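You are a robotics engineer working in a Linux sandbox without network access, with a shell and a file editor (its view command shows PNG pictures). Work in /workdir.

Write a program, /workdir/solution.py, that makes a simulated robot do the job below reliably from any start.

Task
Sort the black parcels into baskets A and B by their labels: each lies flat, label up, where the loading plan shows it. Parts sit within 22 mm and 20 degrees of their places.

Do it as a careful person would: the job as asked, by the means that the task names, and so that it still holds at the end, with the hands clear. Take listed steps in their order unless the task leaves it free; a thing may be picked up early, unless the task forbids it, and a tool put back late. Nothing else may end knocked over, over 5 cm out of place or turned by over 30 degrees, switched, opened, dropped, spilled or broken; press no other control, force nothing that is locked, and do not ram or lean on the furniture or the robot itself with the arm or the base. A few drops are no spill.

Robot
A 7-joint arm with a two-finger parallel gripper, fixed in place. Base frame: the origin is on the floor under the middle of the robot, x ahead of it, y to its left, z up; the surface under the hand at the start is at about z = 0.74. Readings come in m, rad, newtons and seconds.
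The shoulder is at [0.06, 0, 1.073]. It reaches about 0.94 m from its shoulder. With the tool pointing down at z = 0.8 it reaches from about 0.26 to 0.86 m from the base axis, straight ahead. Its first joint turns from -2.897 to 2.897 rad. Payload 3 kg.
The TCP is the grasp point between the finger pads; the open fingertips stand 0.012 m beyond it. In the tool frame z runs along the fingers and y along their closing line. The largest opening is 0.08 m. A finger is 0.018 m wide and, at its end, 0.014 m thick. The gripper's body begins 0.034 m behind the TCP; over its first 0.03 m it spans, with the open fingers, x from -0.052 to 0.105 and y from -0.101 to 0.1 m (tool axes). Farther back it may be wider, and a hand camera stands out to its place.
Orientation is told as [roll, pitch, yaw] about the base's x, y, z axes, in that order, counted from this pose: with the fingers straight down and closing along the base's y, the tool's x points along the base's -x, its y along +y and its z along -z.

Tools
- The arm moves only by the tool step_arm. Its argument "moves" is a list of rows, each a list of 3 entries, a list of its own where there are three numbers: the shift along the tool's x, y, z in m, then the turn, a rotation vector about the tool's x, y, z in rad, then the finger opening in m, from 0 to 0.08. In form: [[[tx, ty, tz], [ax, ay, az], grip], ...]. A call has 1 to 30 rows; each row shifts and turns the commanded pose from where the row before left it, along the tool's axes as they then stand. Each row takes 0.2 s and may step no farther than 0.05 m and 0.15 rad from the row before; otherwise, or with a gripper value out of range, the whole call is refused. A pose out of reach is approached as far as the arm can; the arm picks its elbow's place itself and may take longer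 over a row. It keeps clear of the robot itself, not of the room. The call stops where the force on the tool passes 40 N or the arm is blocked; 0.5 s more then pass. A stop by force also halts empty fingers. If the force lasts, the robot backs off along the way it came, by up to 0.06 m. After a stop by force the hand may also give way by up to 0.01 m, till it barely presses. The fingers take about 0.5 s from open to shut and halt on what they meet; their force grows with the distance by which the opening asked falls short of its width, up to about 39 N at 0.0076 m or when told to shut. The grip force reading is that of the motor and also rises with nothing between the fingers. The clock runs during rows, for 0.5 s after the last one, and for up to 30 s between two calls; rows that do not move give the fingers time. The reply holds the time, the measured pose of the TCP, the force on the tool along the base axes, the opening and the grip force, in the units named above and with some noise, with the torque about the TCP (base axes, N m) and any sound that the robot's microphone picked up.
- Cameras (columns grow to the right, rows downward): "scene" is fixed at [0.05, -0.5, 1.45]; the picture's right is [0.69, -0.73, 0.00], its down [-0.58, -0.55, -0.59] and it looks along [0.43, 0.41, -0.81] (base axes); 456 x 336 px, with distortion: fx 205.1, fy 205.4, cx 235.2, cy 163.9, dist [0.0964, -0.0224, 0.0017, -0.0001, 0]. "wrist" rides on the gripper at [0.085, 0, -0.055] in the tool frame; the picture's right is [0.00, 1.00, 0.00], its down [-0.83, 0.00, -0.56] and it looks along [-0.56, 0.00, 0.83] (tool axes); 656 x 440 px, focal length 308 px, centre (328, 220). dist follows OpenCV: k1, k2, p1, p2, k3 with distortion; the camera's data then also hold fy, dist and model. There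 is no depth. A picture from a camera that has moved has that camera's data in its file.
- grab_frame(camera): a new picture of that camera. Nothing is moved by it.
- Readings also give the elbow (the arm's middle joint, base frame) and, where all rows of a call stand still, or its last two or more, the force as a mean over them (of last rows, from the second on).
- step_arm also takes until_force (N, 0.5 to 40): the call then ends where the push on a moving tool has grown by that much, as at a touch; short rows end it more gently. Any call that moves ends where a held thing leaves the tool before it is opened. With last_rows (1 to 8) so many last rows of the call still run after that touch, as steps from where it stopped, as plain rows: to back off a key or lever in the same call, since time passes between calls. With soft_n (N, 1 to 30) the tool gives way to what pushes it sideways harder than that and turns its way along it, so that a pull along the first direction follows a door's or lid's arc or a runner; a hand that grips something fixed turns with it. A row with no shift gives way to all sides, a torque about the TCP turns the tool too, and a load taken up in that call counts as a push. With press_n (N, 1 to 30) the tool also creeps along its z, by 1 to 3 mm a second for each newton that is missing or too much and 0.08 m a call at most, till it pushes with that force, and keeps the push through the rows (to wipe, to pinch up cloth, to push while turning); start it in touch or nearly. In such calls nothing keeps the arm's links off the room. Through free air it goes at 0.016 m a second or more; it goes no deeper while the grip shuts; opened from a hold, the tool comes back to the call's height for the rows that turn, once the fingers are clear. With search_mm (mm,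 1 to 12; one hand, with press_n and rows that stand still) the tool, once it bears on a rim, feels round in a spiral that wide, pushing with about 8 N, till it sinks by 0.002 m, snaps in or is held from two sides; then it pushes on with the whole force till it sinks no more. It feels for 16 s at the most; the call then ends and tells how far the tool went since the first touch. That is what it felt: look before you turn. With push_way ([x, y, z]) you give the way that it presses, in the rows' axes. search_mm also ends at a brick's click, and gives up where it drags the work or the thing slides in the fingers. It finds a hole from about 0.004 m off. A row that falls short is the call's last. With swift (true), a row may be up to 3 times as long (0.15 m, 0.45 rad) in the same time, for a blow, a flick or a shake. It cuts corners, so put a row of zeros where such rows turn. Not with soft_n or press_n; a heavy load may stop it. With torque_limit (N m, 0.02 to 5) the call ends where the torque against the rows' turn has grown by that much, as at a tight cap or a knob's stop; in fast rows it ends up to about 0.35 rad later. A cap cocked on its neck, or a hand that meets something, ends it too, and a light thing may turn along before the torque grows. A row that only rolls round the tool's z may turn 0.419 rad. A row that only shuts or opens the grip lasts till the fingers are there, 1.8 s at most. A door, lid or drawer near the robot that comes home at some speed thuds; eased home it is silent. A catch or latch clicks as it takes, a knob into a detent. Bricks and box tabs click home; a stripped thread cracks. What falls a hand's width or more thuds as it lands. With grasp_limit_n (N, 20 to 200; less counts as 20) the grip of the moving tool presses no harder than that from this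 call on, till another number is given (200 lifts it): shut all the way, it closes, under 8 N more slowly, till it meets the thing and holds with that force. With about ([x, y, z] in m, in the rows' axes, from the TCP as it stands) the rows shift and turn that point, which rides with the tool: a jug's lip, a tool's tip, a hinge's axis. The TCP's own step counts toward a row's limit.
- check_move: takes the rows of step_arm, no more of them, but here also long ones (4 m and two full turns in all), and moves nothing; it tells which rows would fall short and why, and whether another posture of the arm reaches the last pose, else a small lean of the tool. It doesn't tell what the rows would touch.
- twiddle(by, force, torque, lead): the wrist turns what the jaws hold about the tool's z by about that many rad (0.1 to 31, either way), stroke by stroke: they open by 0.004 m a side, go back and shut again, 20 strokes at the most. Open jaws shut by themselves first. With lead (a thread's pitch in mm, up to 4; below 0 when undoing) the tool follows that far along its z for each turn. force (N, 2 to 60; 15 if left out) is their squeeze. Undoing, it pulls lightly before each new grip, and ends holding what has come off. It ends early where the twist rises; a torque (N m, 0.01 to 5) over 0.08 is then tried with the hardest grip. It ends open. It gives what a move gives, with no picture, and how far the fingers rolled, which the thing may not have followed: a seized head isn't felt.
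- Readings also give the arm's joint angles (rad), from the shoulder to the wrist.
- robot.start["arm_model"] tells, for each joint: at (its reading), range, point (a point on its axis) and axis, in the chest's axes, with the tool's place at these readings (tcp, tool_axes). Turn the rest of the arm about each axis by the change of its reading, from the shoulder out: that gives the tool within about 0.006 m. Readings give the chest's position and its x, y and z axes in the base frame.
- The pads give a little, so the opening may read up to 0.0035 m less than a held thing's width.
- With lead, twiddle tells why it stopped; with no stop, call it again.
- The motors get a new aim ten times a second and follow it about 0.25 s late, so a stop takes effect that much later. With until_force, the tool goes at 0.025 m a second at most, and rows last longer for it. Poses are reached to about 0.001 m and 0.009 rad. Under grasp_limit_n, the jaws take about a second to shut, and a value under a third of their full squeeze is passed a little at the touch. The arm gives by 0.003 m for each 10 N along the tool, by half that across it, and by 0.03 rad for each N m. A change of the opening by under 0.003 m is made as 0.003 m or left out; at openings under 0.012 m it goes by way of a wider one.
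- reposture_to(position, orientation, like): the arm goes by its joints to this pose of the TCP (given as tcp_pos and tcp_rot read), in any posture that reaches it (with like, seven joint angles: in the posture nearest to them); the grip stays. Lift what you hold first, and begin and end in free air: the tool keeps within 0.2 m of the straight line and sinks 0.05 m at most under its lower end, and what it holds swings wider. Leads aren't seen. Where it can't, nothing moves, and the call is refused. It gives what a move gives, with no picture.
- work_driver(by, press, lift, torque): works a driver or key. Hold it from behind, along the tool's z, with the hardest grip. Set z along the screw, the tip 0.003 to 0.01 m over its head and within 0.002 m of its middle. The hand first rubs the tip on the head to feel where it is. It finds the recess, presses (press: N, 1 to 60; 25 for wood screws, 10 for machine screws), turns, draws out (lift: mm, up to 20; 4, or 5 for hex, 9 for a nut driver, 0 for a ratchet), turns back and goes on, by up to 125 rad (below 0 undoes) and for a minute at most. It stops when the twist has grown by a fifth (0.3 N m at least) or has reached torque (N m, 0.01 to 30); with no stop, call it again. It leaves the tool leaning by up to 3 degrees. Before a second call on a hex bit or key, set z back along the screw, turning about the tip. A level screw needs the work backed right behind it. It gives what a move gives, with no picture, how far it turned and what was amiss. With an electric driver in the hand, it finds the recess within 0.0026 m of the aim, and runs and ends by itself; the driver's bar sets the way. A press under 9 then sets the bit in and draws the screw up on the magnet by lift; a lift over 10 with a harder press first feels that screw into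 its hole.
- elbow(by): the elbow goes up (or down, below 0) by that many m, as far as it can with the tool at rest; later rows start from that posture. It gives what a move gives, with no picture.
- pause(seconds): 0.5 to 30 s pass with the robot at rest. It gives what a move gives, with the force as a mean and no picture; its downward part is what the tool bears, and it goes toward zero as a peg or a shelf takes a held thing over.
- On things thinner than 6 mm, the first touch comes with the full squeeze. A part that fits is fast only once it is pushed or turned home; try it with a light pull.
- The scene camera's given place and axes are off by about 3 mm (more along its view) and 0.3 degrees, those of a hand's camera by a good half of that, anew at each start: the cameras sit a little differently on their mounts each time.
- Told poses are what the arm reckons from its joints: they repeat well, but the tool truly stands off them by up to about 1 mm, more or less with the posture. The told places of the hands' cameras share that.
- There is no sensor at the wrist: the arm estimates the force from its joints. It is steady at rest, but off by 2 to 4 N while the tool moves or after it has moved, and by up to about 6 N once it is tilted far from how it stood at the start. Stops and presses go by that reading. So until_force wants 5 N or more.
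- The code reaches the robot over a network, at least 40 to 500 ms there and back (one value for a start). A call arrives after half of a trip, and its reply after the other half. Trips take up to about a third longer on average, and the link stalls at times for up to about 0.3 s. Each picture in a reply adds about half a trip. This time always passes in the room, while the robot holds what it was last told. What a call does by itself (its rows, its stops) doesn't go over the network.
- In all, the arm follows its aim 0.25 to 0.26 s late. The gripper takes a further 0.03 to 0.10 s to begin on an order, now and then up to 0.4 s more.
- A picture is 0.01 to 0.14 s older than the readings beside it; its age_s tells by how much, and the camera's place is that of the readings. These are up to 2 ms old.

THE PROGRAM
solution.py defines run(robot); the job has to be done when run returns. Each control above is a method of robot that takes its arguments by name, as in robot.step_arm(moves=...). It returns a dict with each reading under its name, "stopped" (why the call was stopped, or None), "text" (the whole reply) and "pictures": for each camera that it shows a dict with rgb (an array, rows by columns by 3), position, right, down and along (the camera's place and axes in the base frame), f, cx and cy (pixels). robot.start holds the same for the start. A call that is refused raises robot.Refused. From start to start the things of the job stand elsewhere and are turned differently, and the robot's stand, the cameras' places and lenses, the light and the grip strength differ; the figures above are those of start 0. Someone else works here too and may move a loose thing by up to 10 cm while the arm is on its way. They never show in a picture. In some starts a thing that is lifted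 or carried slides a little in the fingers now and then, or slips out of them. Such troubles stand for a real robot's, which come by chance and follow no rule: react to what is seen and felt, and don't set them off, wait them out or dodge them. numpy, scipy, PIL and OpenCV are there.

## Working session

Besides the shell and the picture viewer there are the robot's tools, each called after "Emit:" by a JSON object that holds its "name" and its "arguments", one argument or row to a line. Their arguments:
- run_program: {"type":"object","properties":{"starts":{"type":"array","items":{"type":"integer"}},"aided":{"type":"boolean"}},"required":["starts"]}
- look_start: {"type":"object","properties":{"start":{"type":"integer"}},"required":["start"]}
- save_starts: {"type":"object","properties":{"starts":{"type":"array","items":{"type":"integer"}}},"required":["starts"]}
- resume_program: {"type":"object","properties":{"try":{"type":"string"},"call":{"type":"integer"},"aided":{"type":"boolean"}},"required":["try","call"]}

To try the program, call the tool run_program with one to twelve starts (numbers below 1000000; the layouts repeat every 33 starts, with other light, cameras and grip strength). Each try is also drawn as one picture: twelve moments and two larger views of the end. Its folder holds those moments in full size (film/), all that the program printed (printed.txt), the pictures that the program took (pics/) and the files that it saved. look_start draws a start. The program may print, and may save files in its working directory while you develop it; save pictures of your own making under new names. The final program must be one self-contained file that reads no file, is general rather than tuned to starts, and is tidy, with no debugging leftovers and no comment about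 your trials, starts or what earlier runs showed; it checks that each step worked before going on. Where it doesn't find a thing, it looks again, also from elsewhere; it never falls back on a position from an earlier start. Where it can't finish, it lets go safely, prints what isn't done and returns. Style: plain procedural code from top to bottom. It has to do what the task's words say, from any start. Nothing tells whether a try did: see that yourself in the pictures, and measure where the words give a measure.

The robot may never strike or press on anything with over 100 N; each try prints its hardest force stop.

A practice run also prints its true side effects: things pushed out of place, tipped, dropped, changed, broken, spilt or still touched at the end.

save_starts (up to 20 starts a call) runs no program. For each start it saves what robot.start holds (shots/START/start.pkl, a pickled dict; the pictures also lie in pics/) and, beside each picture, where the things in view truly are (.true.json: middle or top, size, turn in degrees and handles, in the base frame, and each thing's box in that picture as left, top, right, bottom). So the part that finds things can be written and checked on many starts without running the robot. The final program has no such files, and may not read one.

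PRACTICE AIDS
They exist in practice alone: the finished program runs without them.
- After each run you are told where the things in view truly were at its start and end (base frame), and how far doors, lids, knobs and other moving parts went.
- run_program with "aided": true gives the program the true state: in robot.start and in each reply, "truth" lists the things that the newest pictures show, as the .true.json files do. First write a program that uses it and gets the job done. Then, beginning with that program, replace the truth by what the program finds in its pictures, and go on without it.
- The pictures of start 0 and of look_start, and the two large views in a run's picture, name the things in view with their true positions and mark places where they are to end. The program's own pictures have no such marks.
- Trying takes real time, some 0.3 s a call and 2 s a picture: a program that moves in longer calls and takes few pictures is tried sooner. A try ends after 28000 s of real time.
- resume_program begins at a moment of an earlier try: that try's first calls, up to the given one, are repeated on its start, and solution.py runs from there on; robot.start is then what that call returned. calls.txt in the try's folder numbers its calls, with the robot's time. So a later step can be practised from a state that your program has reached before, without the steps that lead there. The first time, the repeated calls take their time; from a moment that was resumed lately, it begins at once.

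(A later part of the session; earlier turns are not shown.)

```bash
cd /workdir && cat src/50_baskets.py src/60_parcels.py
```

```text
# ---------------------------------------------------------------- the baskets

def from_basket(job, points):
    """Base frame points for points given as u, v and height."""
    return np.asarray(points) @ turned(job.basket[2]).T + at_height(job.basket, 0)


def to_basket(job, points):
    return (np.asarray(points) - at_height(job.basket, 0)) @ turned(job.basket[2])


def basket_ring(job, side, half, z, step=0.006):
    outline = rounded_outline(half, BASKET_CORNER, step)[0] + [side * BASKET_PITCH / 2, 0]
    return from_basket(job, at_height(outline, z))


def in_basket(job, point):
    return bool((np.abs(to_basket(job, point)[:2]) < RIM_HALF + [BASKET_PITCH / 2, 0]).all())


def side_of(job, point):
    return 1 if to_basket(job, point)[0] > 0 else -1


def ground_at(job, point):
    return BASKET_FLOOR if in_basket(job, point) else TABLE


def basket_green(view):
    return np.uint8(view.hue > 0.26)


def draw_rim():
    """Points and outward normals of the rims' outer edge, less the handles and where the baskets meet."""
    points, normals = rounded_outline(RIM_HALF, BASKET_CORNER, 0.005)
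    keep = (normals[:, 0] > -0.5) & (np.abs(points[:, 0]) > 0.058)
    points, normals = points[keep] + [BASKET_PITCH / 2, 0], normals[keep]
    return at_height(np.vstack([points, -points]), RIM_EDGE), at_height(np.vstack([normals, -normals]), 0)


RIM, RIM_NORMALS = draw_rim()


def rim_pixels(view, basket, points):
    return project(view, points @ turned(basket[2]).T + at_height(basket, 0))


def rim_edges(view, basket, reach):
    """The rim points found near where they should show, with their pixels and normals, and how many should."""
    pixels = rim_pixels(view, basket, RIM)
    normals = unit(rim_pixels(view, basket, RIM + 0.001 * np.cross(UP, RIM_NORMALS)) - pixels)[:, ::-1] * [-1, 1]
    camera = (view.position - at_height(basket, 0)) @ turned(basket[2])
    shown = ((RIM - camera) * RIM_NORMALS).sum(1) > 0
    for offset in (-6, 0, 6):
        shown &= sample(view.blocked, pixels + offset * normals, 1) == 0
    shift, inside, outside = falling_edges(view.green, pixels, normals, reach)
    found = shown & (inside > 0.22 * sample(view.bright, pixels - 3 * normals)) & (outside < 0.6 * inside)
    return RIM[found], (pixels + shift[:, None] * normals)[found], normals[found], shown.sum()


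def fit_rim(views, basket, reaches, calibrate=False):
    """Fits the baskets' x, y and yaw to the views. Also gives the camera's fix and the share of rim that agrees."""
    def fix_of(guess):
        return guess[3:] if calibrate else np.zeros(6)

    def misses(guess):
        return [((rim_pixels(corrected(view, fix_of(guess)), guess, points) - pixels) * normals).sum(1)
                for view, (points, pixels, normals, _) in zip(views, edges)]

    start = np.r_[basket, np.zeros(6 * calibrate)]
    spread = np.array([0.02, 0.02, 5, *[0.0015] * 3, *[0.003] * 3])[:len(start)]
    guess = start
    for reach in reaches:
        edges = [rim_edges(corrected(view, fix_of(guess)), guess, reach) for view in views]
        guess = least_squares(lambda x: np.concatenate([*misses(x), 2 * (x - start) / spread]), guess,
                              x_scale=spread, loss="soft_l1", f_scale=reach / 3).x
    agreeing = np.sum(np.abs(np.concatenate(misses(guess))) < 2.0)
    return guess[:3], fix_of(guess), agreeing / max(sum(shown for *_, shown in edges), 20)


def outline_baskets(view):
    """The baskets' rough x, y and yaw from the green in a view, and whether all of them was seen."""
    green = cv2.morphologyEx(basket_green(view), cv2.MORPH_CLOSE, np.ones((3, 3)))
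    outlines = [outline for outline in outlines_of(green, 5) if cv2.contourArea(outline) > 3000]
    if not outlines:
        return None, False
    points = on_level(view, np.vstack(outlines), RIM_EDGE)
    middle, size, yaw = cv2.minAreaRect(np.float32(points[:, :2]))
    right = heading(middle) - 90
    basket = np.r_[middle, right + wrap(yaw + 90 * (size[1] > size[0]) - right, 180)]
    return basket, bool(np.abs(np.sort(size) / 2 - [RIM_HALF[1], RIM_HALF[0] + BASKET_PITCH / 2]).max() < 0.015)


def tag_score(job, view, side):
    """How much more the tag on a basket's far wall looks like an A than like a B."""
    corners = [[-0.08, MOUTH_HALF[1], BASKET_TOP], [0.08, MOUTH_HALF[1], BASKET_TOP],
               [0.08, FLOOR_HALF[1], BASKET_FLOOR], [-0.08, FLOOR_HALF[1], BASKET_FLOOR]]
    quad = project(view, from_basket(job, np.array(corners) + [side * BASKET_PITCH / 2, 0, 0]))
    tags = outlines_of(straightened(np.uint8(view.hue > 0.08) | view.blocked, quad, 200, 108) == 0, 15)
    if not tags or np.ptp(tags[0], axis=0).min() < 24:
        return 0.0
    x, y, width, height = cv2.boundingRect(tags[0])
    paper = straightened(view.grey, quad, 200, 108)[y:y + height, x:x + width]
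    scores = likeness(ink_of(paper[:-height // 10, width // 6:-width // 6]))
    return scores["A"] - scores["B"]


# ---------------------------------------------------------------- seeing parcels
# A parcel's axes are its length, its width and the way its label faces. Its code is
# None until the label has been read.

def corners_of(parcel, margin=0.0):
    return parcel.centre + box_corners(-parcel.size / 2 - margin, parcel.size / 2 + margin) @ parcel.axes.T


def half_height(parcel):
    return np.abs(parcel.axes[2]) @ parcel.size / 2


def label_up(parcel):
    return parcel.axes[2, 2] > 0.7


def lies_on_ground(job, parcel):
    foot = parcel.centre[2] - half_height(parcel)
    return np.abs(parcel.axes[2]).max() > 0.999 and abs(foot - ground_at(job, parcel.centre)) < 0.002


def forget(job, parcels):
    job.parcels = [parcel for parcel in job.parcels if not any(parcel is other for other in parcels)]


def unread_codes(job):
    return [code for code in job.places if all(parcel.code != code for parcel in job.parcels)]


def hide_fixtures(job, view):
    """Marks where the board and the hand hide everything, where the baskets may, and where the background is dark."""
    view.hidden = view.blocked | silhouette(view, job.board)
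    view.walls, view.mouths, view.murky = np.zeros((3, *view.grey.shape), np.uint8)
    for side in (-1, 1):
        rings = [basket_ring(job, side, RIM_HALF + 0.003, z) for z in (RIM_EDGE - 0.005, BASKET_TOP)]
        view.walls |= silhouette(view, np.vstack([*rings, basket_ring(job, side, FLOOR_HALF + 0.005, TABLE)]))
        view.mouths |= silhouette(view, basket_ring(job, side, MOUTH_HALF, BASKET_TOP)) * (2 + side)
    view.walls[view.mouths > 0] = 0
    for cloud in job.clutter + job.gaps:
        view.murky |= cv2.dilate(silhouette(view, cloud), np.ones((9, 9)))


def shows(job, view, parcel):
    """Whether nothing fixed stands between the camera and any part of a parcel."""
    pixels = project(view, corners_of(parcel))
    mouth = (2 + side_of(job, parcel.centre)) * in_basket(job, parcel.centre)
    return not sample(view.hidden | view.walls, pixels, 1).any() and (sample(view.mouths, pixels) == mouth).all()


def fit_label(view, quad, size, centre, axes):
    """The centre and axes of a label of known size, from one view and a first guess, and the misfit."""
    outline = np.array([[-1, 1], [1, 1], [1, -1], [-1, -1]]) * size / 2
    noise = 0.3 + 0.008 * np.linalg.norm(quad[2] - quad[0])

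    def pose_of(change):
        return centre + change[:3], Rotation.from_rotvec(change[3:]).as_matrix() @ axes

    def misses(change):
        middle, frame = pose_of(change)
        return np.r_[(project(view, middle + outline @ frame[:, :2].T) - quad).ravel() / noise, change[3:] / 0.15]

    fit = least_squares(misses, np.zeros(6), x_scale=[0.003] * 3 + [0.1] * 3)
    return *pose_of(fit.x), np.linalg.norm(fit.fun[:8])


def measure_label(job, place, view, quad):
    """Learns a label's size and its parcel's height from all pairs of sightings, by how much they differ."""
    for earlier, seen in place.sightings:
        corners, miss = triangulate([earlier, view], [seen, quad])
        axes, size = label_axes(corners)
        middle = corners.mean(0)
        parallax = np.linalg.norm(np.cross(unit(earlier.position - middle), unit(view.position - middle)))
        precision = parallax / np.linalg.norm([earlier.position - middle, view.position - middle])
        height = middle[2] + 0.001 - ground_at(job, middle)
        if miss < 0.0015 and parallax > 0.12 and 0.017 < height < place.size[1] and axes[2, 2] > 0.98:
            place.measures = np.vstack([place.measures, [*size, height, precision ** 2]])
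            usual = np.quantile(place.measures, 0.5, axis=0, weights=place.measures[:, 3], method="inverted_cdf")
            place.label, place.size[2] = usual[:2], usual[2]
    place.sightings = [*place.sightings[-3:], (view, quad)]


def note_label(job, view, code, quad):
    """Takes a parcel's place over from its label, unless that may be partly covered or does not fit."""
    place = job.places[code]
    corners = on_level(view, quad, TABLE + place.size[2])
    axes, size = label_axes(corners)
    skew = np.linalg.norm(corners[0] + corners[2] - corners[1] - corners[3])
    flat = skew < 0.004 and np.all((size < place.size[:2]) & (size > place.size[:2] / 2))
    points, normals = edge_of(quad)
    open_to_view = not sample(view.walls, points + 2 * normals).any()
    if place.label is None and not (flat and open_to_view):
        return
    if open_to_view:
        measure_label(job, place, view, quad)
    place.label = size if place.label is None else place.label
    middle, axes, misfit = fit_label(view, quad, place.label, corners.mean(0), axes)
    top = ground_at(job, middle) + place.size[2] - 0.001
    slack = 0.005 + 0.03 * np.linalg.norm(middle - view.position)
    if axes[2, 2] > 0.96 and middle[2] < top + slack:
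        corners = on_level(view, quad, top)
        middle, axes = corners.mean(0), label_axes(corners)[0]
    parcel = Record(code=code, centre=middle - axes[:, 2] * (place.size[2] / 2 - 0.001), axes=axes,
                    size=place.size.copy(), view=view)
    sunk = parcel.centre[2] - half_height(parcel) < ground_at(job, middle) - slack
    if misfit < 3 and label_up(parcel) and not sunk and (open_to_view or middle[2] > BASKET_TOP):
        forget(job, [other for other in job.parcels if other.code == code
                     or np.linalg.norm(other.centre - parcel.centre) < (0.017 if other.code else 0.027)])
        job.parcels.append(parcel)


def dark_mask(view):
    return (view.bright < 0.56 * np.median(view.bright[view.hue < 0.07])) & (view.hue < 0.15)


def note_view(job, view):
    """Updates the parcels whose labels show and forgets those whose places are seen to be empty."""
    hide_fixtures(job, view)
    for code, quad in find_labels(view, list(job.places)).items():
        note_label(job, view, code, quad)
    dark = dark_mask(view)
    forget(job, [parcel for parcel in job.parcels if parcel.view is not view and shows(job, view, parcel)
                 and dark[silhouette(view, corners_of(parcel)) > 0].mean() < 0.1])
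    if not unread_codes(job):
        forget(job, [parcel for parcel in job.parcels if parcel.code is None])


def label_corners(parcel, size):
    corners = np.array([[-1, 1, 1], [1, 1, 1], [1, -1, 1], [-1, -1, 1]]) * np.r_[size, parcel.size[2]] / 2
    return parcel.centre + corners @ parcel.axes.T


def evidence(job, view, ignored=None):
    """Per pixel 1 where an unknown parcel shows, -1 where none does, 0 if unsure. Also marks larger dark things."""
    bodies, labels, hulls, large = np.zeros((4, *view.grey.shape), np.uint8)
    for parcel in job.parcels:
        if parcel is not ignored:
            bodies |= silhouette(view, corners_of(parcel, 0.003))
        if parcel is not ignored and parcel.code:
            labels |= silhouette(view, label_corners(parcel, job.places[parcel.code].label - 0.005))
    told = ((labels > 0) | (bodies == 0)) & (view.murky == 0)
    dark = np.uint8(dark_mask(view) & told & (view.hidden == 0))
    dark = cv2.morphologyEx(dark, cv2.MORPH_OPEN, np.ones((5, 5))) | (dark & (1 - labels))
    for outline in outlines_of(cv2.morphologyEx(dark, cv2.MORPH_CLOSE, np.ones((3, 3))), 4):
        hull = cv2.convexHull(outline)
        sides = cv2.minAreaRect(np.float32(on_level(view, hull[:, 0], TABLE + USUAL_HEIGHT / 2)[:, :2]))[1]
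        if min(sides) < 0.09 and max(sides) < 0.17:
            cv2.fillConvexPoly(hulls, hull, 1)
        else:
            cv2.fillPoly(large, [hull if cv2.contourArea(outline) > 0.5 * cv2.contourArea(hull) else outline], 1)
    unsure = ~told | (view.hidden | view.walls > 0)
    signs = np.select([large > 0, dark & hulls > 0, unsure, hulls > labels], [0, 1, 0, -0.2], -1)
    return np.float32(signs), large


def cropped(view, signs, point):
    """The view of the evidence round a point, with the size of its pixels there and how much of the spot it shows."""
    spot = project(view, point + grid(*[[-0.02, 0, 0.02]] * 3))
    pixels = project(view, point + box_corners([-0.075] * 3, [0.075] * 3))
    (left, top), (right, bottom) = np.int32(np.clip([pixels.min(0), pixels.max(0)], 0, np.array(signs.shape[::-1]) - 1))
    return changed(view, centre=view.centre - [left, top], signs=signs[top:bottom + 1, left:right + 1].copy(),
                   dot=(point - view.position) @ view.axes[2] / view.focus[0],
                   shown=1 - sample(view.hidden, spot, 1).mean())


def agreement(view, parcel):
    """The evidence for a parcel within its outline, less its label, in square metres."""
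    mask = np.zeros(view.signs.shape, np.uint8)
    points = np.vstack([corners_of(parcel, -0.0012), label_corners(parcel, 0.66 * parcel.size[:2])])
    pixels = np.int32(16 * project(view, points))
    cv2.fillConvexPoly(mask, cv2.convexHull(pixels[:8]), 1, shift=4)
    if (view.position - points[8]) @ parcel.axes[:, 2] > 0:
        cv2.fillConvexPoly(mask, pixels[8:], 0, shift=4)
    return cv2.mean(view.signs, mask)[0] * cv2.countNonZero(mask) * view.dot ** 2


def support(views, parcel):
    """How the evidence on a parcel is divided, from -1 if all is against it to 1 if none is."""
    benefit = 0.05 * FACE_AREA
    total = sum(agreement(changed(view, signs=np.abs(view.signs)), parcel) for view in views)
    return (sum(agreement(view, parcel) for view in views) + benefit) / (total + benefit)


def fit_parcel(job, views, guesses, foot=None, ignored=None):
    """The parcel that agrees best with the evidence, and its merit. Given its foot's height, it is not tilted."""
    def merit(parcel):
        sunk = ground + half_height(parcel) - parcel.centre[2]
        overlap = (parcel.size / 2 - np.abs((points - parcel.centre) @ parcel.axes)).min(1).max(initial=sunk)
        return (sum(agreement(view, parcel) for view in views) / shown / FACE_AREA - 20 * max(abs(overlap) - 0.003, 0)
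                - 1.5 * (parcel.centre[2] - ground) - 8 * np.abs(sizes - parcel.size).sum(1).min())

    def varied(parcel):
        change = chance.normal(size=(3, 3)) * (chance.random((3, 3)) < 0.5) * np.exp(-3 * chance.random())
        turn = Rotation.from_rotvec(0.4 * change[0] * (1 if foot is None else UP)).as_matrix()
        parcel = changed(parcel, axes=turn @ parcel.axes, centre=parcel.centre + 0.012 * change[1],
                         size=parcel.size + 0.003 * change[2])
        if foot is not None:
            parcel.centre[2] = foot + half_height(parcel)
        return merit(parcel), parcel

    middle, chance = guesses[0].centre, np.random.default_rng(0)
    ground, points = ground_at(job, middle), nearby(obstacles(job, ignored), middle, 0.075)
    sizes = np.array([job.places[code].size for code in unread_codes(job)] or [guesses[0].size])
    shown = max(sum(view.shown for view in views), min(len(views), 2))
    fits = [(-np.inf, guess) for guess in guesses]
    for count, tries in ((len(fits), 6), (24, 20), (10, 40), (4, 80), (1, 150)):
        fits = sorted(fits, key=lambda fit: -fit[0])[:count]
        for _ in range(tries):
            fits = [max(fit, varied(fit[1]), key=lambda fit: fit[0]) for fit in fits]
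    return fits[0][::-1]


def guess_parcel(job, views, point):
    """The parcel that best explains the dark at a point, resting on one of its faces or else askew, and its merit."""
    def guesses(attitudes):
        return [Record(code=None, centre=point, axes=axes, size=size, view=None) for axes in attitudes]

    size = np.mean([job.places[code].size for code in unread_codes(job)], 0)
    rests = Rotation.from_rotvec([[180, 0, 0], [90, 0, 0], [0, 90, 0], [0, 0, 0]], degrees=True).as_matrix()
    resting = guesses(turned(yaw) @ rest for yaw, rest in product(range(0, 360, 24), rests))
    parcel, merit = fit_parcel(job, views, resting, ground_at(job, point))
    askew = fit_parcel(job, views, guesses(Rotation.random(150, rng=0).as_matrix()))
    print('   merits', round(merit,2), round(askew[1],2), end=' ')  # DEV
    if label_up(parcel):
        parcel.axes = parcel.axes * [1, -1, -1]
    return (parcel, merit) if merit > askew[1] - 0.07 else askew


def in_work_area(job, points):
    u, v, _ = to_basket(job, points).T
    return (np.abs(u) < 0.6) & (v > FRONT_EDGE) & (v < 0.4) & (level_distance(points, job.shoulder) < 0.98)


def note_dark_parcels(job, views):
    """Checks the parcels that show no label and adds further ones, from their outlines in two or more views."""
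    for parcel in [parcel for parcel in job.parcels if parcel.code is None]:
        if support([cropped(view, evidence(job, view, parcel)[0], parcel.centre) for view in views], parcel) < 0.3:
            forget(job, [parcel])
    cells = grid(np.arange(-1, 1.1, 0.008), np.arange(-1, 1, 0.008), TABLE + np.array([0.015, 0.04, 0.07, 0.1]))
    cells = cells[in_work_area(job, cells)]
    while unread_codes(job):
        maps = [evidence(job, view)[0] for view in views]
        votes = sum(sample(cv2.blur(signs, (13, 13)), project(view, cells)) for view, signs in zip(views, maps))
        votes -= 0.3 * sum(level_distance(cells, spot) < 0.04 for spot in job.letdowns)
        if votes.max() < 1.3:
            return
        near = level_distance(cells, cells[votes.argmax()]) < 0.045
        point = np.mean(cells[near & (votes > 0.7 * votes.max())], 0)
        crops = [cropped(view, signs, point) for view, signs in zip(views, maps)]
        parcel, merit = guess_parcel(job, [crop for crop in crops if crop.shown > 0.1], point)
        print('blob',(to_basket(job,parcel.centre)*1e3).round(),parcel.axes[2].round(2),(parcel.size*1e3).round(),round(votes.max(),1),round(support(crops,parcel),2))  # DEV
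        if merit > 0.1 and support(crops, parcel) > 0.3 and in_work_area(job, parcel.centre):
            job.parcels.append(parcel)
        cells = cells[~near]


def refit_dark_parcel(job, view, parcel):
    """Corrects the place and yaw of a parcel by its outline in a view. Tells whether it can still be there."""
    crop = cropped(view, evidence(job, view, parcel)[0], parcel.centre)
    fit, _ = fit_parcel(job, [crop], [parcel], parcel.centre[2] - half_height(parcel), parcel)
    print('refit',((fit.centre-parcel.centre)*1e3).round(1),round(np.degrees(Rotation.from_matrix(fit.axes@parcel.axes.T).magnitude()),1),((fit.size-parcel.size)*1e3).round(1),np.round([agreement(crop,parcel)/FACE_AREA,agreement(crop,fit)/FACE_AREA,support([crop],parcel),support([crop],fit)],2))  # DEV
    if agreement(crop, fit) > max(agreement(crop, parcel), 0.1 * FACE_AREA) + 0.025 * FACE_AREA:
        if parcel.code is None:
            parcel.centre, parcel.size = fit.centre, fit.size
        parcel.centre, parcel.axes = at_height(fit.centre, parcel.centre[2]), fit.axes
    return support([crop], parcel) > 0.3


def note_background(job, views):
    """Finds what is dark but too large for a parcel: things that stand on the table, and gaps along its edges."""
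    across, along = np.arange(-0.75, 0.75, 0.006), np.arange(FRONT_EDGE, 0.42, 0.012)
    cells = from_basket(job, grid(across, along, [TABLE])).reshape(len(across), len(along), 3)
    lines, dark, light = np.zeros((3, len(across), len(along)), bool)
    for view in views:
        signs, large = evidence(job, view)
        lines |= sample(large | (signs == 1), project(view, cells)) > 0
        dark |= sample(large, project(view, cells + 0.02 * UP)) > 0
        light |= sample(np.uint8(cv2.dilate(signs, np.ones((5, 5))) == -1), project(view, cells + 0.02 * UP)) > 0
    gap = across[np.convolve(lines.mean(1) > 0.45, np.ones(3), "same") > 0]
    strips = [(gap[side * gap > 0], np.arange(-0.3, 0.6, 0.03)) for side in (-1, 1)]
    strips.append((across[::5], np.linspace(-0.5, FRONT_EDGE - 0.01, 10)))
    job.gaps = [from_basket(job, grid(*strip, [TABLE])) for strip in strips]
    broad = cv2.morphologyEx(np.uint8(dark & ~light)[::2], cv2.MORPH_OPEN, np.ones((5, 5)), borderValue=0)
    count, parts = cv2.connectedComponents(broad)
    job.clutter = [np.vstack([at_height(cells[::2][parts == part], z) for z in np.linspace(TABLE, CLUTTER_TOP, 7)])
                   for part in range(1, count)]
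    for view in views:
        hide_fixtures(job, view)
```

```bash
cd /workdir && cat src/65_room.py src/68_look.py
```

```text
# ---------------------------------------------------------------- keeping clear
# Obstacles are clouds of points. The hand is a set of boxes along the tool's axes.

def parcel_points(parcel):
    return parcel.centre + box_surface(parcel.size / 2, 0.007) @ parcel.axes.T


def obstacles(job, ignored=None):
    clouds = job.clutter + [parcel_points(parcel) for parcel in job.parcels if parcel is not ignored]
    for side in (-1, 1):
        for share in np.linspace(0, 1, 11):
            half = FLOOR_HALF + share * (MOUTH_HALF - FLOOR_HALF)
            clouds.append(basket_ring(job, side, half, BASKET_FLOOR + share * (BASKET_TOP - BASKET_FLOOR), 0.008))
        clouds += [basket_ring(job, side, RIM_HALF + 0.001, z, 0.008) for z in (RIM_EDGE - 0.003, BASKET_TOP)]
    if len(job.board):
        left, right = np.linspace(*job.board[:2], 20), np.linspace(*job.board[2:], 20)
        behind = 0.04 * direction(heading(job.board[1] - job.board[0]))
        clouds.append(np.linspace(left, right, 28).reshape(-1, 3))
        for edge in (left, right, left + behind, right + behind):
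            clouds.append(np.linspace(edge, at_height(edge, TABLE), 16).reshape(-1, 3))
    return np.vstack(clouds)


def hand_boxes(opening):
    """Lower and upper corners of the fingers, the hand's body, the camera and the flange."""
    boxes = [[[-0.026, -0.101, -0.05], [0.026, 0.101, -0.034]], [[-0.033, -0.101, -0.11], [0.033, 0.101, -0.05]],
             [[-0.052, -0.03, -0.11], [0.0, 0.03, -0.041]], [[0.0, -0.022, -0.11], [0.097, 0.022, -0.047]],
             [[0.09, -0.022, -0.11], [0.11, 0.022, -0.062]], [[-0.055, -0.055, -0.3], [0.055, 0.055, -0.11]]]
    for side, (low, high, thick) in product((-1, 1), FINGER_PARTS):
        inner, outer = sorted([side * opening / 2, side * (opening / 2 + thick)])
        boxes.append([[-FINGER_HALF, inner, low], [FINGER_HALF, outer, high]])
    return np.array(boxes)


def gap_to(points, origin, axes, boxes):
    """How far the points stay outside the boxes, up to 0.03."""
    local = (points - origin) @ axes
    local = local[((local > boxes.min((0, 1)) - 0.03) & (local < boxes.max((0, 1)) + 0.03)).all(1)]
    outside = np.abs(local[:, None] - boxes.mean(1)) - (boxes[:, 1] - boxes[:, 0]) / 2
    return outside.max(2).min(initial=0.03)


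def parcel_clearance(points, parcel):
    return gap_to(points, parcel.centre, parcel.axes, np.array([[-parcel.size / 2, parcel.size / 2]]))


def wrist_balls(inward):
    """Balls that hold the wrist, in the tool's axes. The more the tool is in line with the arm, the wider it swings."""
    stretch = np.linalg.norm(inward)
    bend = np.degrees(np.arccos(-inward[2] / stretch) - np.arccos(stretch / ARM_LENGTH))
    rolls = np.radians(heading(inward) + 22 + np.interp(bend, [-20, 5, 60], [180, 84, 57]) * np.linspace(-1, 1, 13))
    return WRIST_HUB + 0.105 * np.column_stack([np.cos(rolls), np.sin(rolls), 0 * rolls])


def clearance(job, points, pose, opening):
    """How far the hand and the wrist stay from the obstacles and the table, or -1 beyond the arm's length."""
    inward = wrist_to_shoulder(job, pose)
    if np.linalg.norm(inward) > ARM_LENGTH:
        return -1.0
    axes, boxes = tool_axes(pose), hand_boxes(opening)
    balls = pose[:3] + wrist_balls(inward) @ axes.T
    high = points[points[:, 2] > balls[:, 2].min() - WRIST_RADIUS - 0.03]
    wrist = cdist(high, balls).min(initial=balls[:, 2].min() - TABLE) - WRIST_RADIUS
    lowest = pose[2] + (boxes * axes[2]).min(1).sum(1).min()
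    return min(gap_to(points, pose[:3], axes, boxes), wrist, 4 * (lowest - TABLE))


def nearby(points, centre, radius):
    return points[level_distance(points, centre) < radius]


def carried(parcel, start, goal):
    """The parcel as it lies after riding with the hand from one pose to another."""
    turn = tool_axes(goal) @ tool_axes(start).T
    return changed(parcel, centre=goal[:3] + turn @ (parcel.centre - start[:3]), axes=turn @ parcel.axes)


def route(job, goal):
    """The lowest clear way to the pose, as poses to pass: up, across and down. None if there is none."""
    points, start = obstacles(job), job.pose

    def room(pose, swing=0.0):
        hand = clearance(job, points, pose, job.reading["opening"])
        if job.held is None:
            return hand
        load = carried(job.held.parcel, job.held.pose, pose)
        height = load.centre[2] - half_height(load) - TABLE if swing else 1.0
        return min(hand, parcel_clearance(points, load) - swing, height - swing)

    def clear(poses, margin, swing=0.0):
        return all(room(pose, swing) >= margin for first, last in zip(poses, poses[1:])
                   for pose in (first, *between(first, last, 0.02, 10)))

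    exits = [[], [backed_off(start, STAND_OFF)]]
    detours = [[], [make_pose(from_basket(job, [0, -0.05, 0]), (start[3] + goal[3]) / 2)]]
    heights = TABLE + np.array([0, 0.07, 0.10, 0.13, 0.16, 0.21, 0.27, 0.33, 0.39])
    for way_out, detour, z in product(exits, detours, heights):
        across = [raised(pose, max(pose[2], z)) for pose in ([start, *way_out][-1], *detour, goal)]
        if (clear(across, 0.011, 0.01) and clear([start, *way_out, across[0]], min(room(start), 0.006) - 0.004)
                and clear([across[-1], goal], max(min(room(goal), 0.006) - 0.003, -0.002))
                and arm_can_follow(job, [*way_out, *across, goal])):
            return [*way_out, *across, goal]
    return None


def follow_route(job, path):
    """A long way may end a little off, so its last leg starts from a new reading."""
    follow(job, path[:-1], slack=0.015)
    if distance_to(job, path[-2]) > .003: print('   drift', round(distance_to(job, path[-2])*1e3,1))  # DEV
    if distance_to(job, path[-1]) > 0.002:
        follow(job, path[-1:])


def travel(job, goal):
    path = route(job, goal)
    if path is None:
        raise Mishap("the hand has no clear way")
    follow_route(job, path)


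# ---------------------------------------------------------------- looking about

def take_view(job):
    view = corrected(make_view(job.robot.grab_frame(camera="wrist")["pictures"]["wrist"]), job.camera_fix)
    gap = job.reading["opening"] / 2
    finger = np.vstack([box_corners([-0.012, gap - 0.002, -0.012], [0.012, gap + 0.018, 0.014]),
                        box_corners([-0.016, gap - 0.002, -0.035], [0.016, gap + 0.034, -0.028])])
    for side in (-1, 1):
        view.blocked |= silhouette(view, job.pose[:3] + finger * [1, side, 1] @ job.axes.T)
    return view


def view_from(job, target, yaw, tilt, distance):
    """Takes a picture of the target from about this hand attitude and distance, as the arm and the room allow."""
    points = obstacles(job)
    changes = product((0, 25, -25, 50, -50, 90, -90, 135, -135, 180), range(0, 60, 7), (0, 0.05))
    for turn, lean, farther in sorted(changes, key=lambda change: abs(change[0]) + 1.2 * change[1] + 400 * change[2]):
        axes = tool_axes(make_pose(target, yaw + turn, tilt - lean))
        pose = make_pose(target - axes @ (CAMERA_ON_TOOL + (distance + farther) * SIGHT_LINE), yaw + turn, tilt - lean)
        roomy = tilt - lean > -35 and clearance(job, points, pose, WIDEST) > 0.02 and in_reach(job, pose, 0.025)
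        path = route(job, pose) if roomy else None
        if path is not None:
            follow_route(job, path)
            return take_view(job)
    raise Mishap("there is no place to look from")


def move_baskets(job, basket):
    """Takes a new place of the baskets over, with what lies in them."""
    for parcel in job.parcels:
        if in_basket(job, parcel.centre):
            parcel.centre = turned(basket[2]) @ to_basket(job, parcel.centre) + at_height(basket, 0)
            parcel.axes = turned(basket[2] - job.basket[2]) @ parcel.axes
    job.basket = basket


def look_down_on_baskets(job, target):
    """Looks for the baskets near the target, then to both sides. Gives a view that shows them whole."""
    for swing in (0, 35, -35, 70, -70, 105, -105):
        aim = turned(swing) @ at_height(target, RIM_EDGE)
        for _ in range(3):
            aim = at_height(np.clip(np.linalg.norm(aim[:2]), 0.42, 0.62) * direction(heading(aim)), RIM_EDGE)
            view = view_from(job, aim, heading(aim), 32, 0.38)
            basket, whole = outline_baskets(view)
            if basket is None:
                break
            basket, _, share = fit_rim([view], basket, (15, 6, 3))
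            if whole and share > 0.35:
                move_baskets(job, basket)
                return view
            aim = at_height(basket, RIM_EDGE)
    raise Mishap("the baskets were not found")


def find_baskets(job):
    """Finds the baskets and which is which, and by their rim how the camera sits on its mount."""
    scene = make_view(job.robot.grab_frame(camera="scene")["pictures"]["scene"])
    cells = grid(np.arange(-1, 1, 0.01), np.arange(-1, 1, 0.01), [RIM_EDGE])
    green = cells[sample(basket_green(scene), project(scene, cells)) > 0]
    target = np.median(green, 0) if len(green) > 100 else job.pose[:3]
    job.basket, job.camera_fix = np.r_[target[:2], heading(target) - 90], np.zeros(6)
    views = [look_down_on_baskets(job, target)]
    for u, turn, tilt, distance in ((0.1, -80, 15, 0.24), (0, 0, 30, 0.33), (-0.1, 80, 15, 0.24)):
        views.append(view_from(job, from_basket(job, [u, 0, RIM_EDGE]), job.basket[2] + 90 + turn, tilt, distance))
    job.basket, job.camera_fix, share = fit_rim(views, job.basket, (8, 4, 3), calibrate=True)
    if share < 0.6:
        raise Mishap("the baskets could not be measured")
    right, both, left = (corrected(view, job.camera_fix) for view in views[1:])
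    tags = (left, -1), (both, -1), (both, 1), (right, 1)
    a_on_left = sum(tag_score(job, view, side) * -side for view, side in tags)
    job.sides = dict(zip("AB", (-1, 1) if a_on_left > -0.3 else (1, -1)))
    print('basket', job.basket.round(4), (job.camera_fix*1e3).round(1), round(share,2), 'tags', round(a_on_left,2))  # DEV


def read_plan(job):
    ahead = job.basket[2] + 90
    target = from_basket(job, [0, 0.29, TABLE + 0.12])
    for shift in (0, 0, 0.15, -0.15, 0.3, -0.3):
        aim = target + shift * direction(job.basket[2])
        views = [view_from(job, aim, ahead + turn, -18, 0.39) for turn in (14, -14)]
        board = locate_board(views)
        if board is not None:
            target = board[0]
            for plan in filter(None, (read_board(view, *board) for view in views)):
                job.places, job.board = plan
                for code, place in job.places.items():
                    place.u, place.v = place.spot + [job.sides[code[0]] * BASKET_PITCH / 2, 0]
                return
    raise Mishap("the plan could not be read")


def look_at(job, target, yaw, tilt, distance):
    unwind(job)
    view = view_from(job, target, yaw, tilt, distance)
    note_view(job, view)
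    return view


def outline_table(job):
    """The rectangle along the baskets that holds all that stands on the table."""
    feet = [basket_ring(job, side, FLOOR_HALF, TABLE) for side in (-1, 1)]
    feet = to_basket(job, np.vstack([*feet, job.board, *(parcel.centre for parcel in job.parcels)]))
    return cv2.convexHull(np.float32(from_basket(job, box_corners(feet.min(0), feet.max(0)))[:, :2]))


def survey_table(job):
    """Looks over the table on both sides of the baskets."""
    lookouts = ((0.4, 0.18, 15, 10), (0.38, 0.2, -15, 0), (0.4, -0.02, -25, 10), (0.4, -0.04, 25, 30))
    views = [look_at(job, from_basket(job, [side * u, v, TABLE + 0.02]), job.basket[2] + 90 - side * turn, tilt, 0.32)
             for side, (u, v, turn, tilt) in product((-1, 1), lookouts)]
    note_background(job, views)
    note_dark_parcels(job, views)
    job.table = outline_table(job)


def look_into_basket(job, point, yaw):
    """Looks into the basket that the point lies in, and checks on its rim that it still stands where it did."""
    middle = from_basket(job, [side_of(job, point) * BASKET_PITCH / 2, 0, BASKET_FLOOR])
    view = view_from(job, middle, yaw, 22, 0.3)
    basket, _, share = fit_rim([view], job.basket, (12, 5, 3))
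    if share > 0.6:
        move_baskets(job, basket)
    else:
        view = look_down_on_baskets(job, job.basket)
    note_view(job, view)
    return view


def inspect(job, point):
    """Takes a fresh look at what lies round a point, from three sides."""
    target = at_height(point, TABLE + 0.02)
    turns = (75, 0, -75) if job.pose[3] > heading(target) else (-75, 0, 75)
    views = [look_into_basket(job, point, job.pose[3])] if in_basket(job, point) else []
    note_dark_parcels(job, views + [look_at(job, target, heading(target) + turn, 12, 0.28) for turn in turns])


def check_baskets(job):
    """Reads anew what lies in the baskets, trusting nothing that was seen earlier."""
    for side in (-1, 1):
        forget(job, [parcel for parcel in job.parcels
                     if in_basket(job, parcel.centre) and side_of(job, parcel.centre) == side])
        inspect(job, from_basket(job, [side * BASKET_PITCH / 2, 0, 0]))


def search(job):
    """Looks wherever a parcel that is not accounted for may be, until all are."""
    spots = [(0.12, 0), (-0.12, 0), (-0.38, -0.05), (-0.38, 0.2), (0.38, 0.2), (0.38, -0.05), (0.55, 0.1),
             (0, 0.2), (-0.58, 0.2), (-0.58, -0.08)]
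    points = from_basket(job, at_height(np.array(spots), TABLE))
    for point in sorted(points, key=lambda point: level_distance(point, job.pose[:3])):
        if len(job.parcels) < len(job.places):
            inspect(job, point)


def clear_doubts(job):
    """Looks at the places where something went wrong."""
    while job.doubts:
        point = job.doubts.pop()
        job.doubts = [other for other in job.doubts if level_distance(other, point) > 0.08]
        inspect(job, point)
```

```bash
cd /workdir && cat src/70_steps.py
```

```text
# ---------------------------------------------------------------- planning a step
# A grip is a pose, the width to grip, the opening to come with and the tilt to turn by.

def misplacement(job, parcel):
    """How far a parcel is from its place along u and v, and by how much it is turned."""
    place, (u, v, _) = job.places[parcel.code], to_basket(job, parcel.centre)
    return u - place.u, v - place.v, wrap(heading(parcel.axes[:, 0]) - job.basket[2])


def lies_ready(job, parcel):
    return parcel.code is not None and label_up(parcel) and lies_on_ground(job, parcel)


def at_home(job, parcel):
    if not lies_ready(job, parcel):
        return False
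    du, dv, turn = misplacement(job, parcel)
    return np.hypot(du, dv) < 0.018 and abs(turn) < 15


def open_places_beside(job, code):
    """The codes of the other places in a place's column that are not filled yet."""
    filled = [code, *(parcel.code for parcel in job.parcels if at_home(job, parcel)), *job.given_up]
    return [other for other, place in job.places.items()
            if other not in filled and abs(place.u - job.places[code].u) < 0.03]


def is_due(job, parcel):
    """A parcel for a middle row has to wait for those at the ends of its column."""
    return (parcel.code is None or abs(job.places[parcel.code].v) > END_ROW
            or all(abs(job.places[code].v) < END_ROW for code in open_places_beside(job, parcel.code)))


def column_yaw(job, code):
    """The hand's yaw over a place: it fits into the basket only with its camera towards the middle."""
    return job.basket[2] + 180 * (job.places[code].spot[0] < 0)


def upright_grips(parcel):
    """Grips for moving a parcel without turning it over, the plainest first."""
    foot, top = parcel.centre[2] + half_height(parcel) * np.array([-1, 1])
    tilts, shifts = (0, 18, -18, 35, -30, 48), (0, -0.01, 0.01, -0.02, 0.02)
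    for tilt, shift, axis, side in product(tilts, shifts, (1, 2, 0), (1, -1)):
        yaw = heading(side * parcel.axes[:, axis]) - 90
        length = np.abs(direction(yaw) @ parcel.axes) @ parcel.size
        if abs(parcel.axes[2, axis]) < 0.7 and parcel.size[axis] < WIDEST - 0.008 and abs(shift) < length / 2 - 0.009:
            z = max(foot + FINGER_TIP + 0.004 + 0.003 * (tilt != 0), top - 0.016)
            yield Record(pose=make_pose(at_height(parcel.centre + shift * direction(yaw), z), yaw, tilt), turn=0,
                         width=np.abs(direction(yaw + 90) @ parcel.axes) @ parcel.size)


def turning_grips(parcel):
    """Grips for the next quarter turn: a lying parcel is stood on end, a standing one laid label up."""
    length, width, height = parcel.size
    if abs(parcel.axes[2, 0]) > 0.7:
        point = parcel.centre + (length / 2 - 0.016) * UP + (0.019 - height / 2) * parcel.axes[:, 2]
        for tilt in (-45, 60):
            yield Record(pose=make_pose(point, heading(tilt * parcel.axes[:, 2]), tilt), turn=-90 * np.sign(tilt),
                         width=width)
        return
    for tilt, side in product((45, -30), (1, -1)):
        point = parcel.centre + side * (length / 2 - 0.016) * parcel.axes[:, 0]
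        point[2] += max(0.019 - half_height(parcel), 0)
        yield Record(pose=make_pose(point, heading(tilt * side * parcel.axes[:, 0]), tilt), turn=-90 * np.sign(tilt),
                     width=width if abs(parcel.axes[2, 2]) > 0.7 else height)


def onward_grips(job, parcel):
    """The grips that take a parcel to its next stage: into the basket if its label is up, else over."""
    if not lies_on_ground(job, parcel):
        return []
    if not label_up(parcel):
        return turning_grips(parcel)
    if parcel.code is None:
        return islice(upright_grips(parcel), 2)
    yaw = heading(parcel.axes[:, 0]) + column_yaw(job, parcel.code) - job.basket[2]
    return [grip for grip in islice(upright_grips(parcel), 8) if abs(wrap(grip.pose[3] - yaw)) < 1]


def way_in(pose):
    """Poses that the hand passes when it comes to a pose or leaves it, empty or loaded."""
    away = backed_off(pose, STAND_OFF)
    return [pose, backed_off(pose, STAND_OFF / 2), away, shifted(away, 0.06 * UP), shifted(pose, 0.06 * UP)]


def has_room(job, points, pose, opening, margin):
    return all(in_reach(job, passed) and clearance(job, points, passed, opening) > margin for passed in way_in(pose))


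def possible(job, points, parcel, grips, margin):
    """Those of the grips that leave this much room, each with the widest opening that does."""
    points, own = nearby(points, parcel.centre, 0.35), parcel_points(parcel)
    for grip in grips:
        for play in (0.018, 0.012, 0.007):
            opening = min(grip.width + play, WIDEST)
            if (has_room(job, points, grip.pose, opening, margin)
                    and gap_to(own, grip.pose[:3], tool_axes(grip.pose), hand_boxes(opening)) > 0.001):
                yield changed(grip, opening=opening)
                break


def worn_out(job, pose):
    """Whether much the same pose has been tried twice already."""
    return sum(level_distance(tried[:3], pose[:3]) < 0.007 and np.abs(tried[3:] - pose[3:]).max() < 8
               for tried in job.tried) > 1


def can_go_on(job, points, parcel, margin):
    """Whether a parcel can be gripped for its next stage with ease."""
    grips = possible(job, points, parcel, onward_grips(job, parcel), margin)
    return any(in_reach(job, backed_off(grip.pose, STAND_OFF), 0.02) and in_reach(job, grip.pose, 0.02)
               and not worn_out(job, grip.pose) for grip in grips)


def inside_table(job, point):
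    """How far a point is within the stretch of table on which things were seen to stand."""
    return cv2.pointPolygonTest(job.table, np.float32(point[:2]), True)


def resting_pose(job, parcel, grip, spot, yaw, tilt):
    """The hand's pose that sets a parcel held in the grip pose down on the spot."""
    pose = make_pose(spot, yaw, tilt)
    load = carried(parcel, grip, pose)
    rest = at_height(spot, ground_at(job, spot) + half_height(load))
    return make_pose(pose[:3] + rest - load.centre, yaw, tilt)


def table_releases(job, points, parcel, grip, onward, avoided=()):
    """Poses for setting a parcel down in a roomy spot, if onward is set such that it can go on from there."""
    spots = from_basket(job, grid(np.arange(-0.6, 0.6, 0.025), np.arange(-0.125, 0.35, 0.025), [TABLE]))
    spots = np.array([spot for spot in spots if inside_table(job, spot) > 0.015 and not in_basket(job, spot)])
    inset = np.array([inside_table(job, spot) for spot in spots])
    room = KDTree(points[:, :2]).query(spots[:, :2])[0]
    for other in avoided:
        room *= level_distance(spots, other.centre) > NEIGHBOURHOOD + 0.02
    cost = (0.08 * level_distance(spots, parcel.centre) - np.minimum(room, 0.13) - 0.6 * np.minimum(inset, 0.11)
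            + 0.3 * np.maximum(np.abs(np.linalg.norm(spots[:, :2], axis=1) - 0.56) - 0.1, 0)
            + 0.1 * (side_of(job, parcel.centre) * to_basket(job, spots)[:, 0] < 0))
    for index in [index for index in np.argsort(cost) if room[index] > 0.05][:120:2]:
        near = nearby(points, spots[index], 0.35)
        for turn in (0, 30, -30, 60, -60, 90, -90, 120, -120, 150, -150, 180):
            pose = resting_pose(job, parcel, grip.pose, spots[index], grip.pose[3] + turn, grip.pose[4] + grip.turn)
            load = carried(parcel, grip.pose, pose)
            if (in_reach(job, pose, 0.03) and has_room(job, near, pose, grip.width + 0.016, 0.009)
                    and parcel_clearance(near, load) > 0.022 and (not onward or can_go_on(job, near, load, 0.01))):
                yield pose
                break


def basket_release(job, points, parcel, grip):
    """The pose that sets a parcel down as near to its place as the hand fits, or None."""
    place, best, choice = job.places[parcel.code], 0.0, None
    yaw = grip.pose[3] + job.basket[2] - heading(parcel.axes[:, 0])
    points = nearby(points, from_basket(job, [place.u, 0, 0]), 0.2)
    for inward, v in product((0, 0.003, 0.007), np.sign(place.v) * np.arange(0.014, 0.033, 0.001)):
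        spot = from_basket(job, [place.u - np.sign(place.spot[0]) * inward, v, 0])
        pose = resting_pose(job, parcel, grip.pose, spot, yaw, 0)
        room = min(clearance(job, points, pose, grip.width + RELEASE_PLAY),
                   parcel_clearance(points, carried(parcel, grip.pose, pose)))
        score = min(room, 0.004) - 0.1 * inward + 0.03 * abs(v)
        if room > 0.0005 and score > best:
            best, choice = score, pose
    return choice


def plan_stow(job, points, parcel):
    if lies_ready(job, parcel):
        for grip in possible(job, points, parcel, onward_grips(job, parcel), 0.003):
            release = basket_release(job, points, parcel, grip)
            if release is not None and (np.abs(release - grip.pose) > [0.006, 0.006, 0.006, 8, 8]).any():
                yield Record(action=stow, parcel=parcel, grip=grip, poses=[grip.pose, release])


def plan_turn(job, points, parcel):
    if not label_up(parcel):
        grips = list(possible(job, points, parcel, onward_grips(job, parcel), 0.004))
        for onward, grip in product((True, False), grips):
            for release in islice(table_releases(job, points, parcel, grip, onward), 2):
                yield Record(action=carry, parcel=parcel, grip=grip, poses=[grip.pose, release])


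def plan_carry(job, points, parcel, avoided=()):
    onward = lies_on_ground(job, parcel)
    for grip in islice(possible(job, points, parcel, upright_grips(parcel), 0.004), 4):
        for release in islice(table_releases(job, points, parcel, grip, onward, avoided), 2):
            yield Record(action=carry, parcel=parcel, grip=grip, poses=[grip.pose, release])


def presses(parcel):
    """Poses and openings in which both fingertips, or just one, touch a parcel's top."""
    longest = max((parcel.axes * parcel.size).T, key=lambda axis: np.linalg.norm(axis[:2]))
    tilts = (0, -17, 17, -32, 32, 39, 46)
    for along, finger, tilt, yaw in product((0, 0.2, -0.2, 0.32, -0.32), (0, 1, -1), tilts, range(0, 360, 15)):
        rise = np.min((parcel.size / 2 - along * longest @ parcel.axes * np.sign(parcel.axes[2]))
                      / np.maximum(np.abs(parcel.axes[2]), 1e-6))
        top = parcel.centre + along * longest + rise * UP
        tip = FINGER_TIP * tool_axes(make_pose(top, yaw, tilt))[:, 2] - FINGER_HALF * abs(direction(tilt)[1]) * UP
        aside = finger * (WIDEST + FINGER_THICK) / 2 * direction(yaw + 90)
        yield make_pose(top - tip - aside, yaw, tilt), WIDEST * abs(finger)


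def plan_drag(job, points, parcel):
    """Drags a parcel by its top: at best to where it can go on, else to where it can be gripped, else nearer."""
    def goes_on(moved):
        return can_go_on(job, points, moved, margin)

    def can_be_gripped(moved):
        grips = possible(job, points, moved, upright_grips(moved), margin)
        return any(in_reach(job, grip.pose, 0.015) for grip in grips)

    def is_nearer(moved):
        return level_distance(moved.centre, goal.centre) < level_distance(parcel.centre, goal.centre) - 0.025

    def can_press(pose, opening):
        return (all(in_reach(job, shifted(pose, lift * UP)) for lift in (-0.008, 0.04))
                and clearance(job, points, pose, opening) > 0.004)

    def can_lie_at(centre):
        return parcel_clearance(points, changed(parcel, centre=centre)) > gap

    points, margin = nearby(points, parcel.centre, 0.5), 0.005 if in_basket(job, parcel.centre) else 0.012
    touches = (press for press in presses(parcel) if can_press(*press) and not worn_out(job, press[0]))
    touches = list(islice(touches, 60))
    ends = [changed(parcel, centre=parcel.centre + length * direction(job.basket[2] + yaw))
            for length, yaw in product((0.02, 0.035, 0.05, 0.07, 0.09, 0.12, 0.15, 0.19, 0.24), range(0, 360, 15))]
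    gap = min(parcel_clearance(points, parcel), 0.006) - 0.002
    ends = [end for end in ends if touches and inside_table(job, end.centre) > 0 and can_lie_at(end.centre)]
    goal = next(filter(goes_on, ends), parcel)
    for will_do, end in product((goes_on, can_be_gripped, is_nearer), ends):
        shifts = np.linspace(end.centre - parcel.centre, 0, int(level_distance(end.centre, parcel.centre) / 0.02) + 3)
        if will_do(end) and all(can_lie_at(parcel.centre + shift) for shift in shifts):
            for pose, opening in touches:
                if all(can_press(shifted(pose, shift), opening) for shift in shifts):
                    yield Record(action=drag, parcel=parcel, opening=opening, poses=[pose, shifted(pose, shifts[0])])
                    break


def push_aim(job, parcel):
    """How far out a parcel in its column is to be pushed, or None if it is not."""
    if not lies_ready(job, parcel) or not is_due(job, parcel):
        return None
    place, (du, dv, turn) = job.places[parcel.code], misplacement(job, parcel)
    short, aim = -np.sign(place.v) * dv, abs(place.v)
    if abs(du) > 0.015 or abs(turn) > 30 or short > aim + 0.005:
        return None
    if aim > END_ROW:
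        return aim + 0.002 if short > 0.005 or (abs(turn) > 12 and short > -0.004) else None
    if open_places_beside(job, parcel.code):
        return aim + 0.013 if short > -0.008 else None
    return aim if short > 0.014 else None


def plan_push(job, points, parcel):
    """Pushes with the back of a finger, in strokes that stay within the hand's play in the basket."""
    aim = push_aim(job, parcel)
    if aim is None:
        return
    u, v, _ = to_basket(job, parcel.centre)
    place = job.places[parcel.code]
    way, middle = np.sign(place.v), place.u - place.spot[0]
    u = middle + np.clip(u - middle, -HAND_PLAY[0], HAND_PLAY[0])
    ahead = parcel.size[1] / 2 + FINGER_THICK + FINGER_TAPER * (parcel.size[2] - 0.004)
    slack = 0.005 + FINGER_HALF * abs(np.sin(np.radians(misplacement(job, parcel)[2])))
    reached, poses, openings = way * v, [], []
    while (aim - reached > 0.002 or not poses) and len(openings) < 3:
        half = np.clip(min(reached - ahead - slack + HAND_PLAY[1], aim - ahead - HAND_PLAY[1]), 0, WIDEST / 2)
        half *= half > 0.007
        stroke = reached - ahead - slack - half, min(aim - ahead - half, HAND_PLAY[1])
        poses += [make_pose(from_basket(job, [u, way * along, BASKET_FLOOR + FINGER_TIP + 0.004]),
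                            column_yaw(job, parcel.code)) for along in stroke]
        openings.append(2 * half)
        reached = stroke[1] + half + ahead
    goal = changed(parcel, centre=parcel.centre + (way * reached - v) * direction(job.basket[2] + 90))
    if (parcel_clearance(points, goal) > -0.003
            and all(clearance(job, points, pose, openings[index // 2]) > 0.0005 for index, pose in enumerate(poses))):
        yield Record(action=push, parcel=parcel, openings=openings, poses=poses)


def arm_can_visit(job, poses):
    return arm_can_follow(job, [way_in(pose)[index] for pose in poses for index in (3, 2, 0, 4)])


def first_step(job, planners, parcels):
    """The first step that the planners find for any of the parcels and that the arm can follow."""
    for planner, parcel in product(planners, parcels):
        steps = (step for step in planner(job, obstacles(job, parcel), parcel) if not worn_out(job, step.poses[0]))
        for step in islice(steps, 6):
            if arm_can_visit(job, step.poses[:2]):
                return step
            if not arm_can_visit(job, step.poses[:1]):
                job.tried += [step.poses[0]] * 2
    return None


def make_room(job, due, waiting):
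    """Moves a parcel that is due but lies awkwardly, or else one that is in its way."""
    awkward = [parcel for parcel in due if not can_go_on(job, obstacles(job, parcel), parcel, 0.004)]
    in_the_way = [parcel for parcel in waiting if in_basket(job, parcel.centre)
                  or any(level_distance(parcel.centre, other.centre) < NEIGHBOURHOOD for other in awkward)]
    return (first_step(job, [plan_carry, plan_drag], awkward)
            or first_step(job, [partial(plan_carry, avoided=awkward)], in_the_way))


def choose_step(job):
    """Tidies what is in the baskets, then takes what is due from the table, else makes room for it."""
    parcels = sorted((parcel for parcel in job.parcels if parcel.code not in job.given_up),
                     key=lambda parcel: -parcel.centre[2] - half_height(parcel))
    inside = [parcel for parcel in parcels if in_basket(job, parcel.centre)]
    astray = [parcel for parcel in inside if not at_home(job, parcel)]
    due = [parcel for parcel in parcels if not in_basket(job, parcel.centre) and is_due(job, parcel)]
    tall = [parcel for parcel in due if parcel.centre[2] + half_height(parcel) > TABLE + 0.05]
    return (first_step(job, [plan_push], inside)
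            or first_step(job, [plan_turn], tall)
            or first_step(job, [plan_stow], [parcel for parcel in astray if is_due(job, parcel)])
            or first_step(job, [plan_carry, plan_drag], astray)
            or first_step(job, [plan_stow, plan_turn], due)
            or make_room(job, due, [parcel for parcel in parcels if not is_due(job, parcel)]))
```

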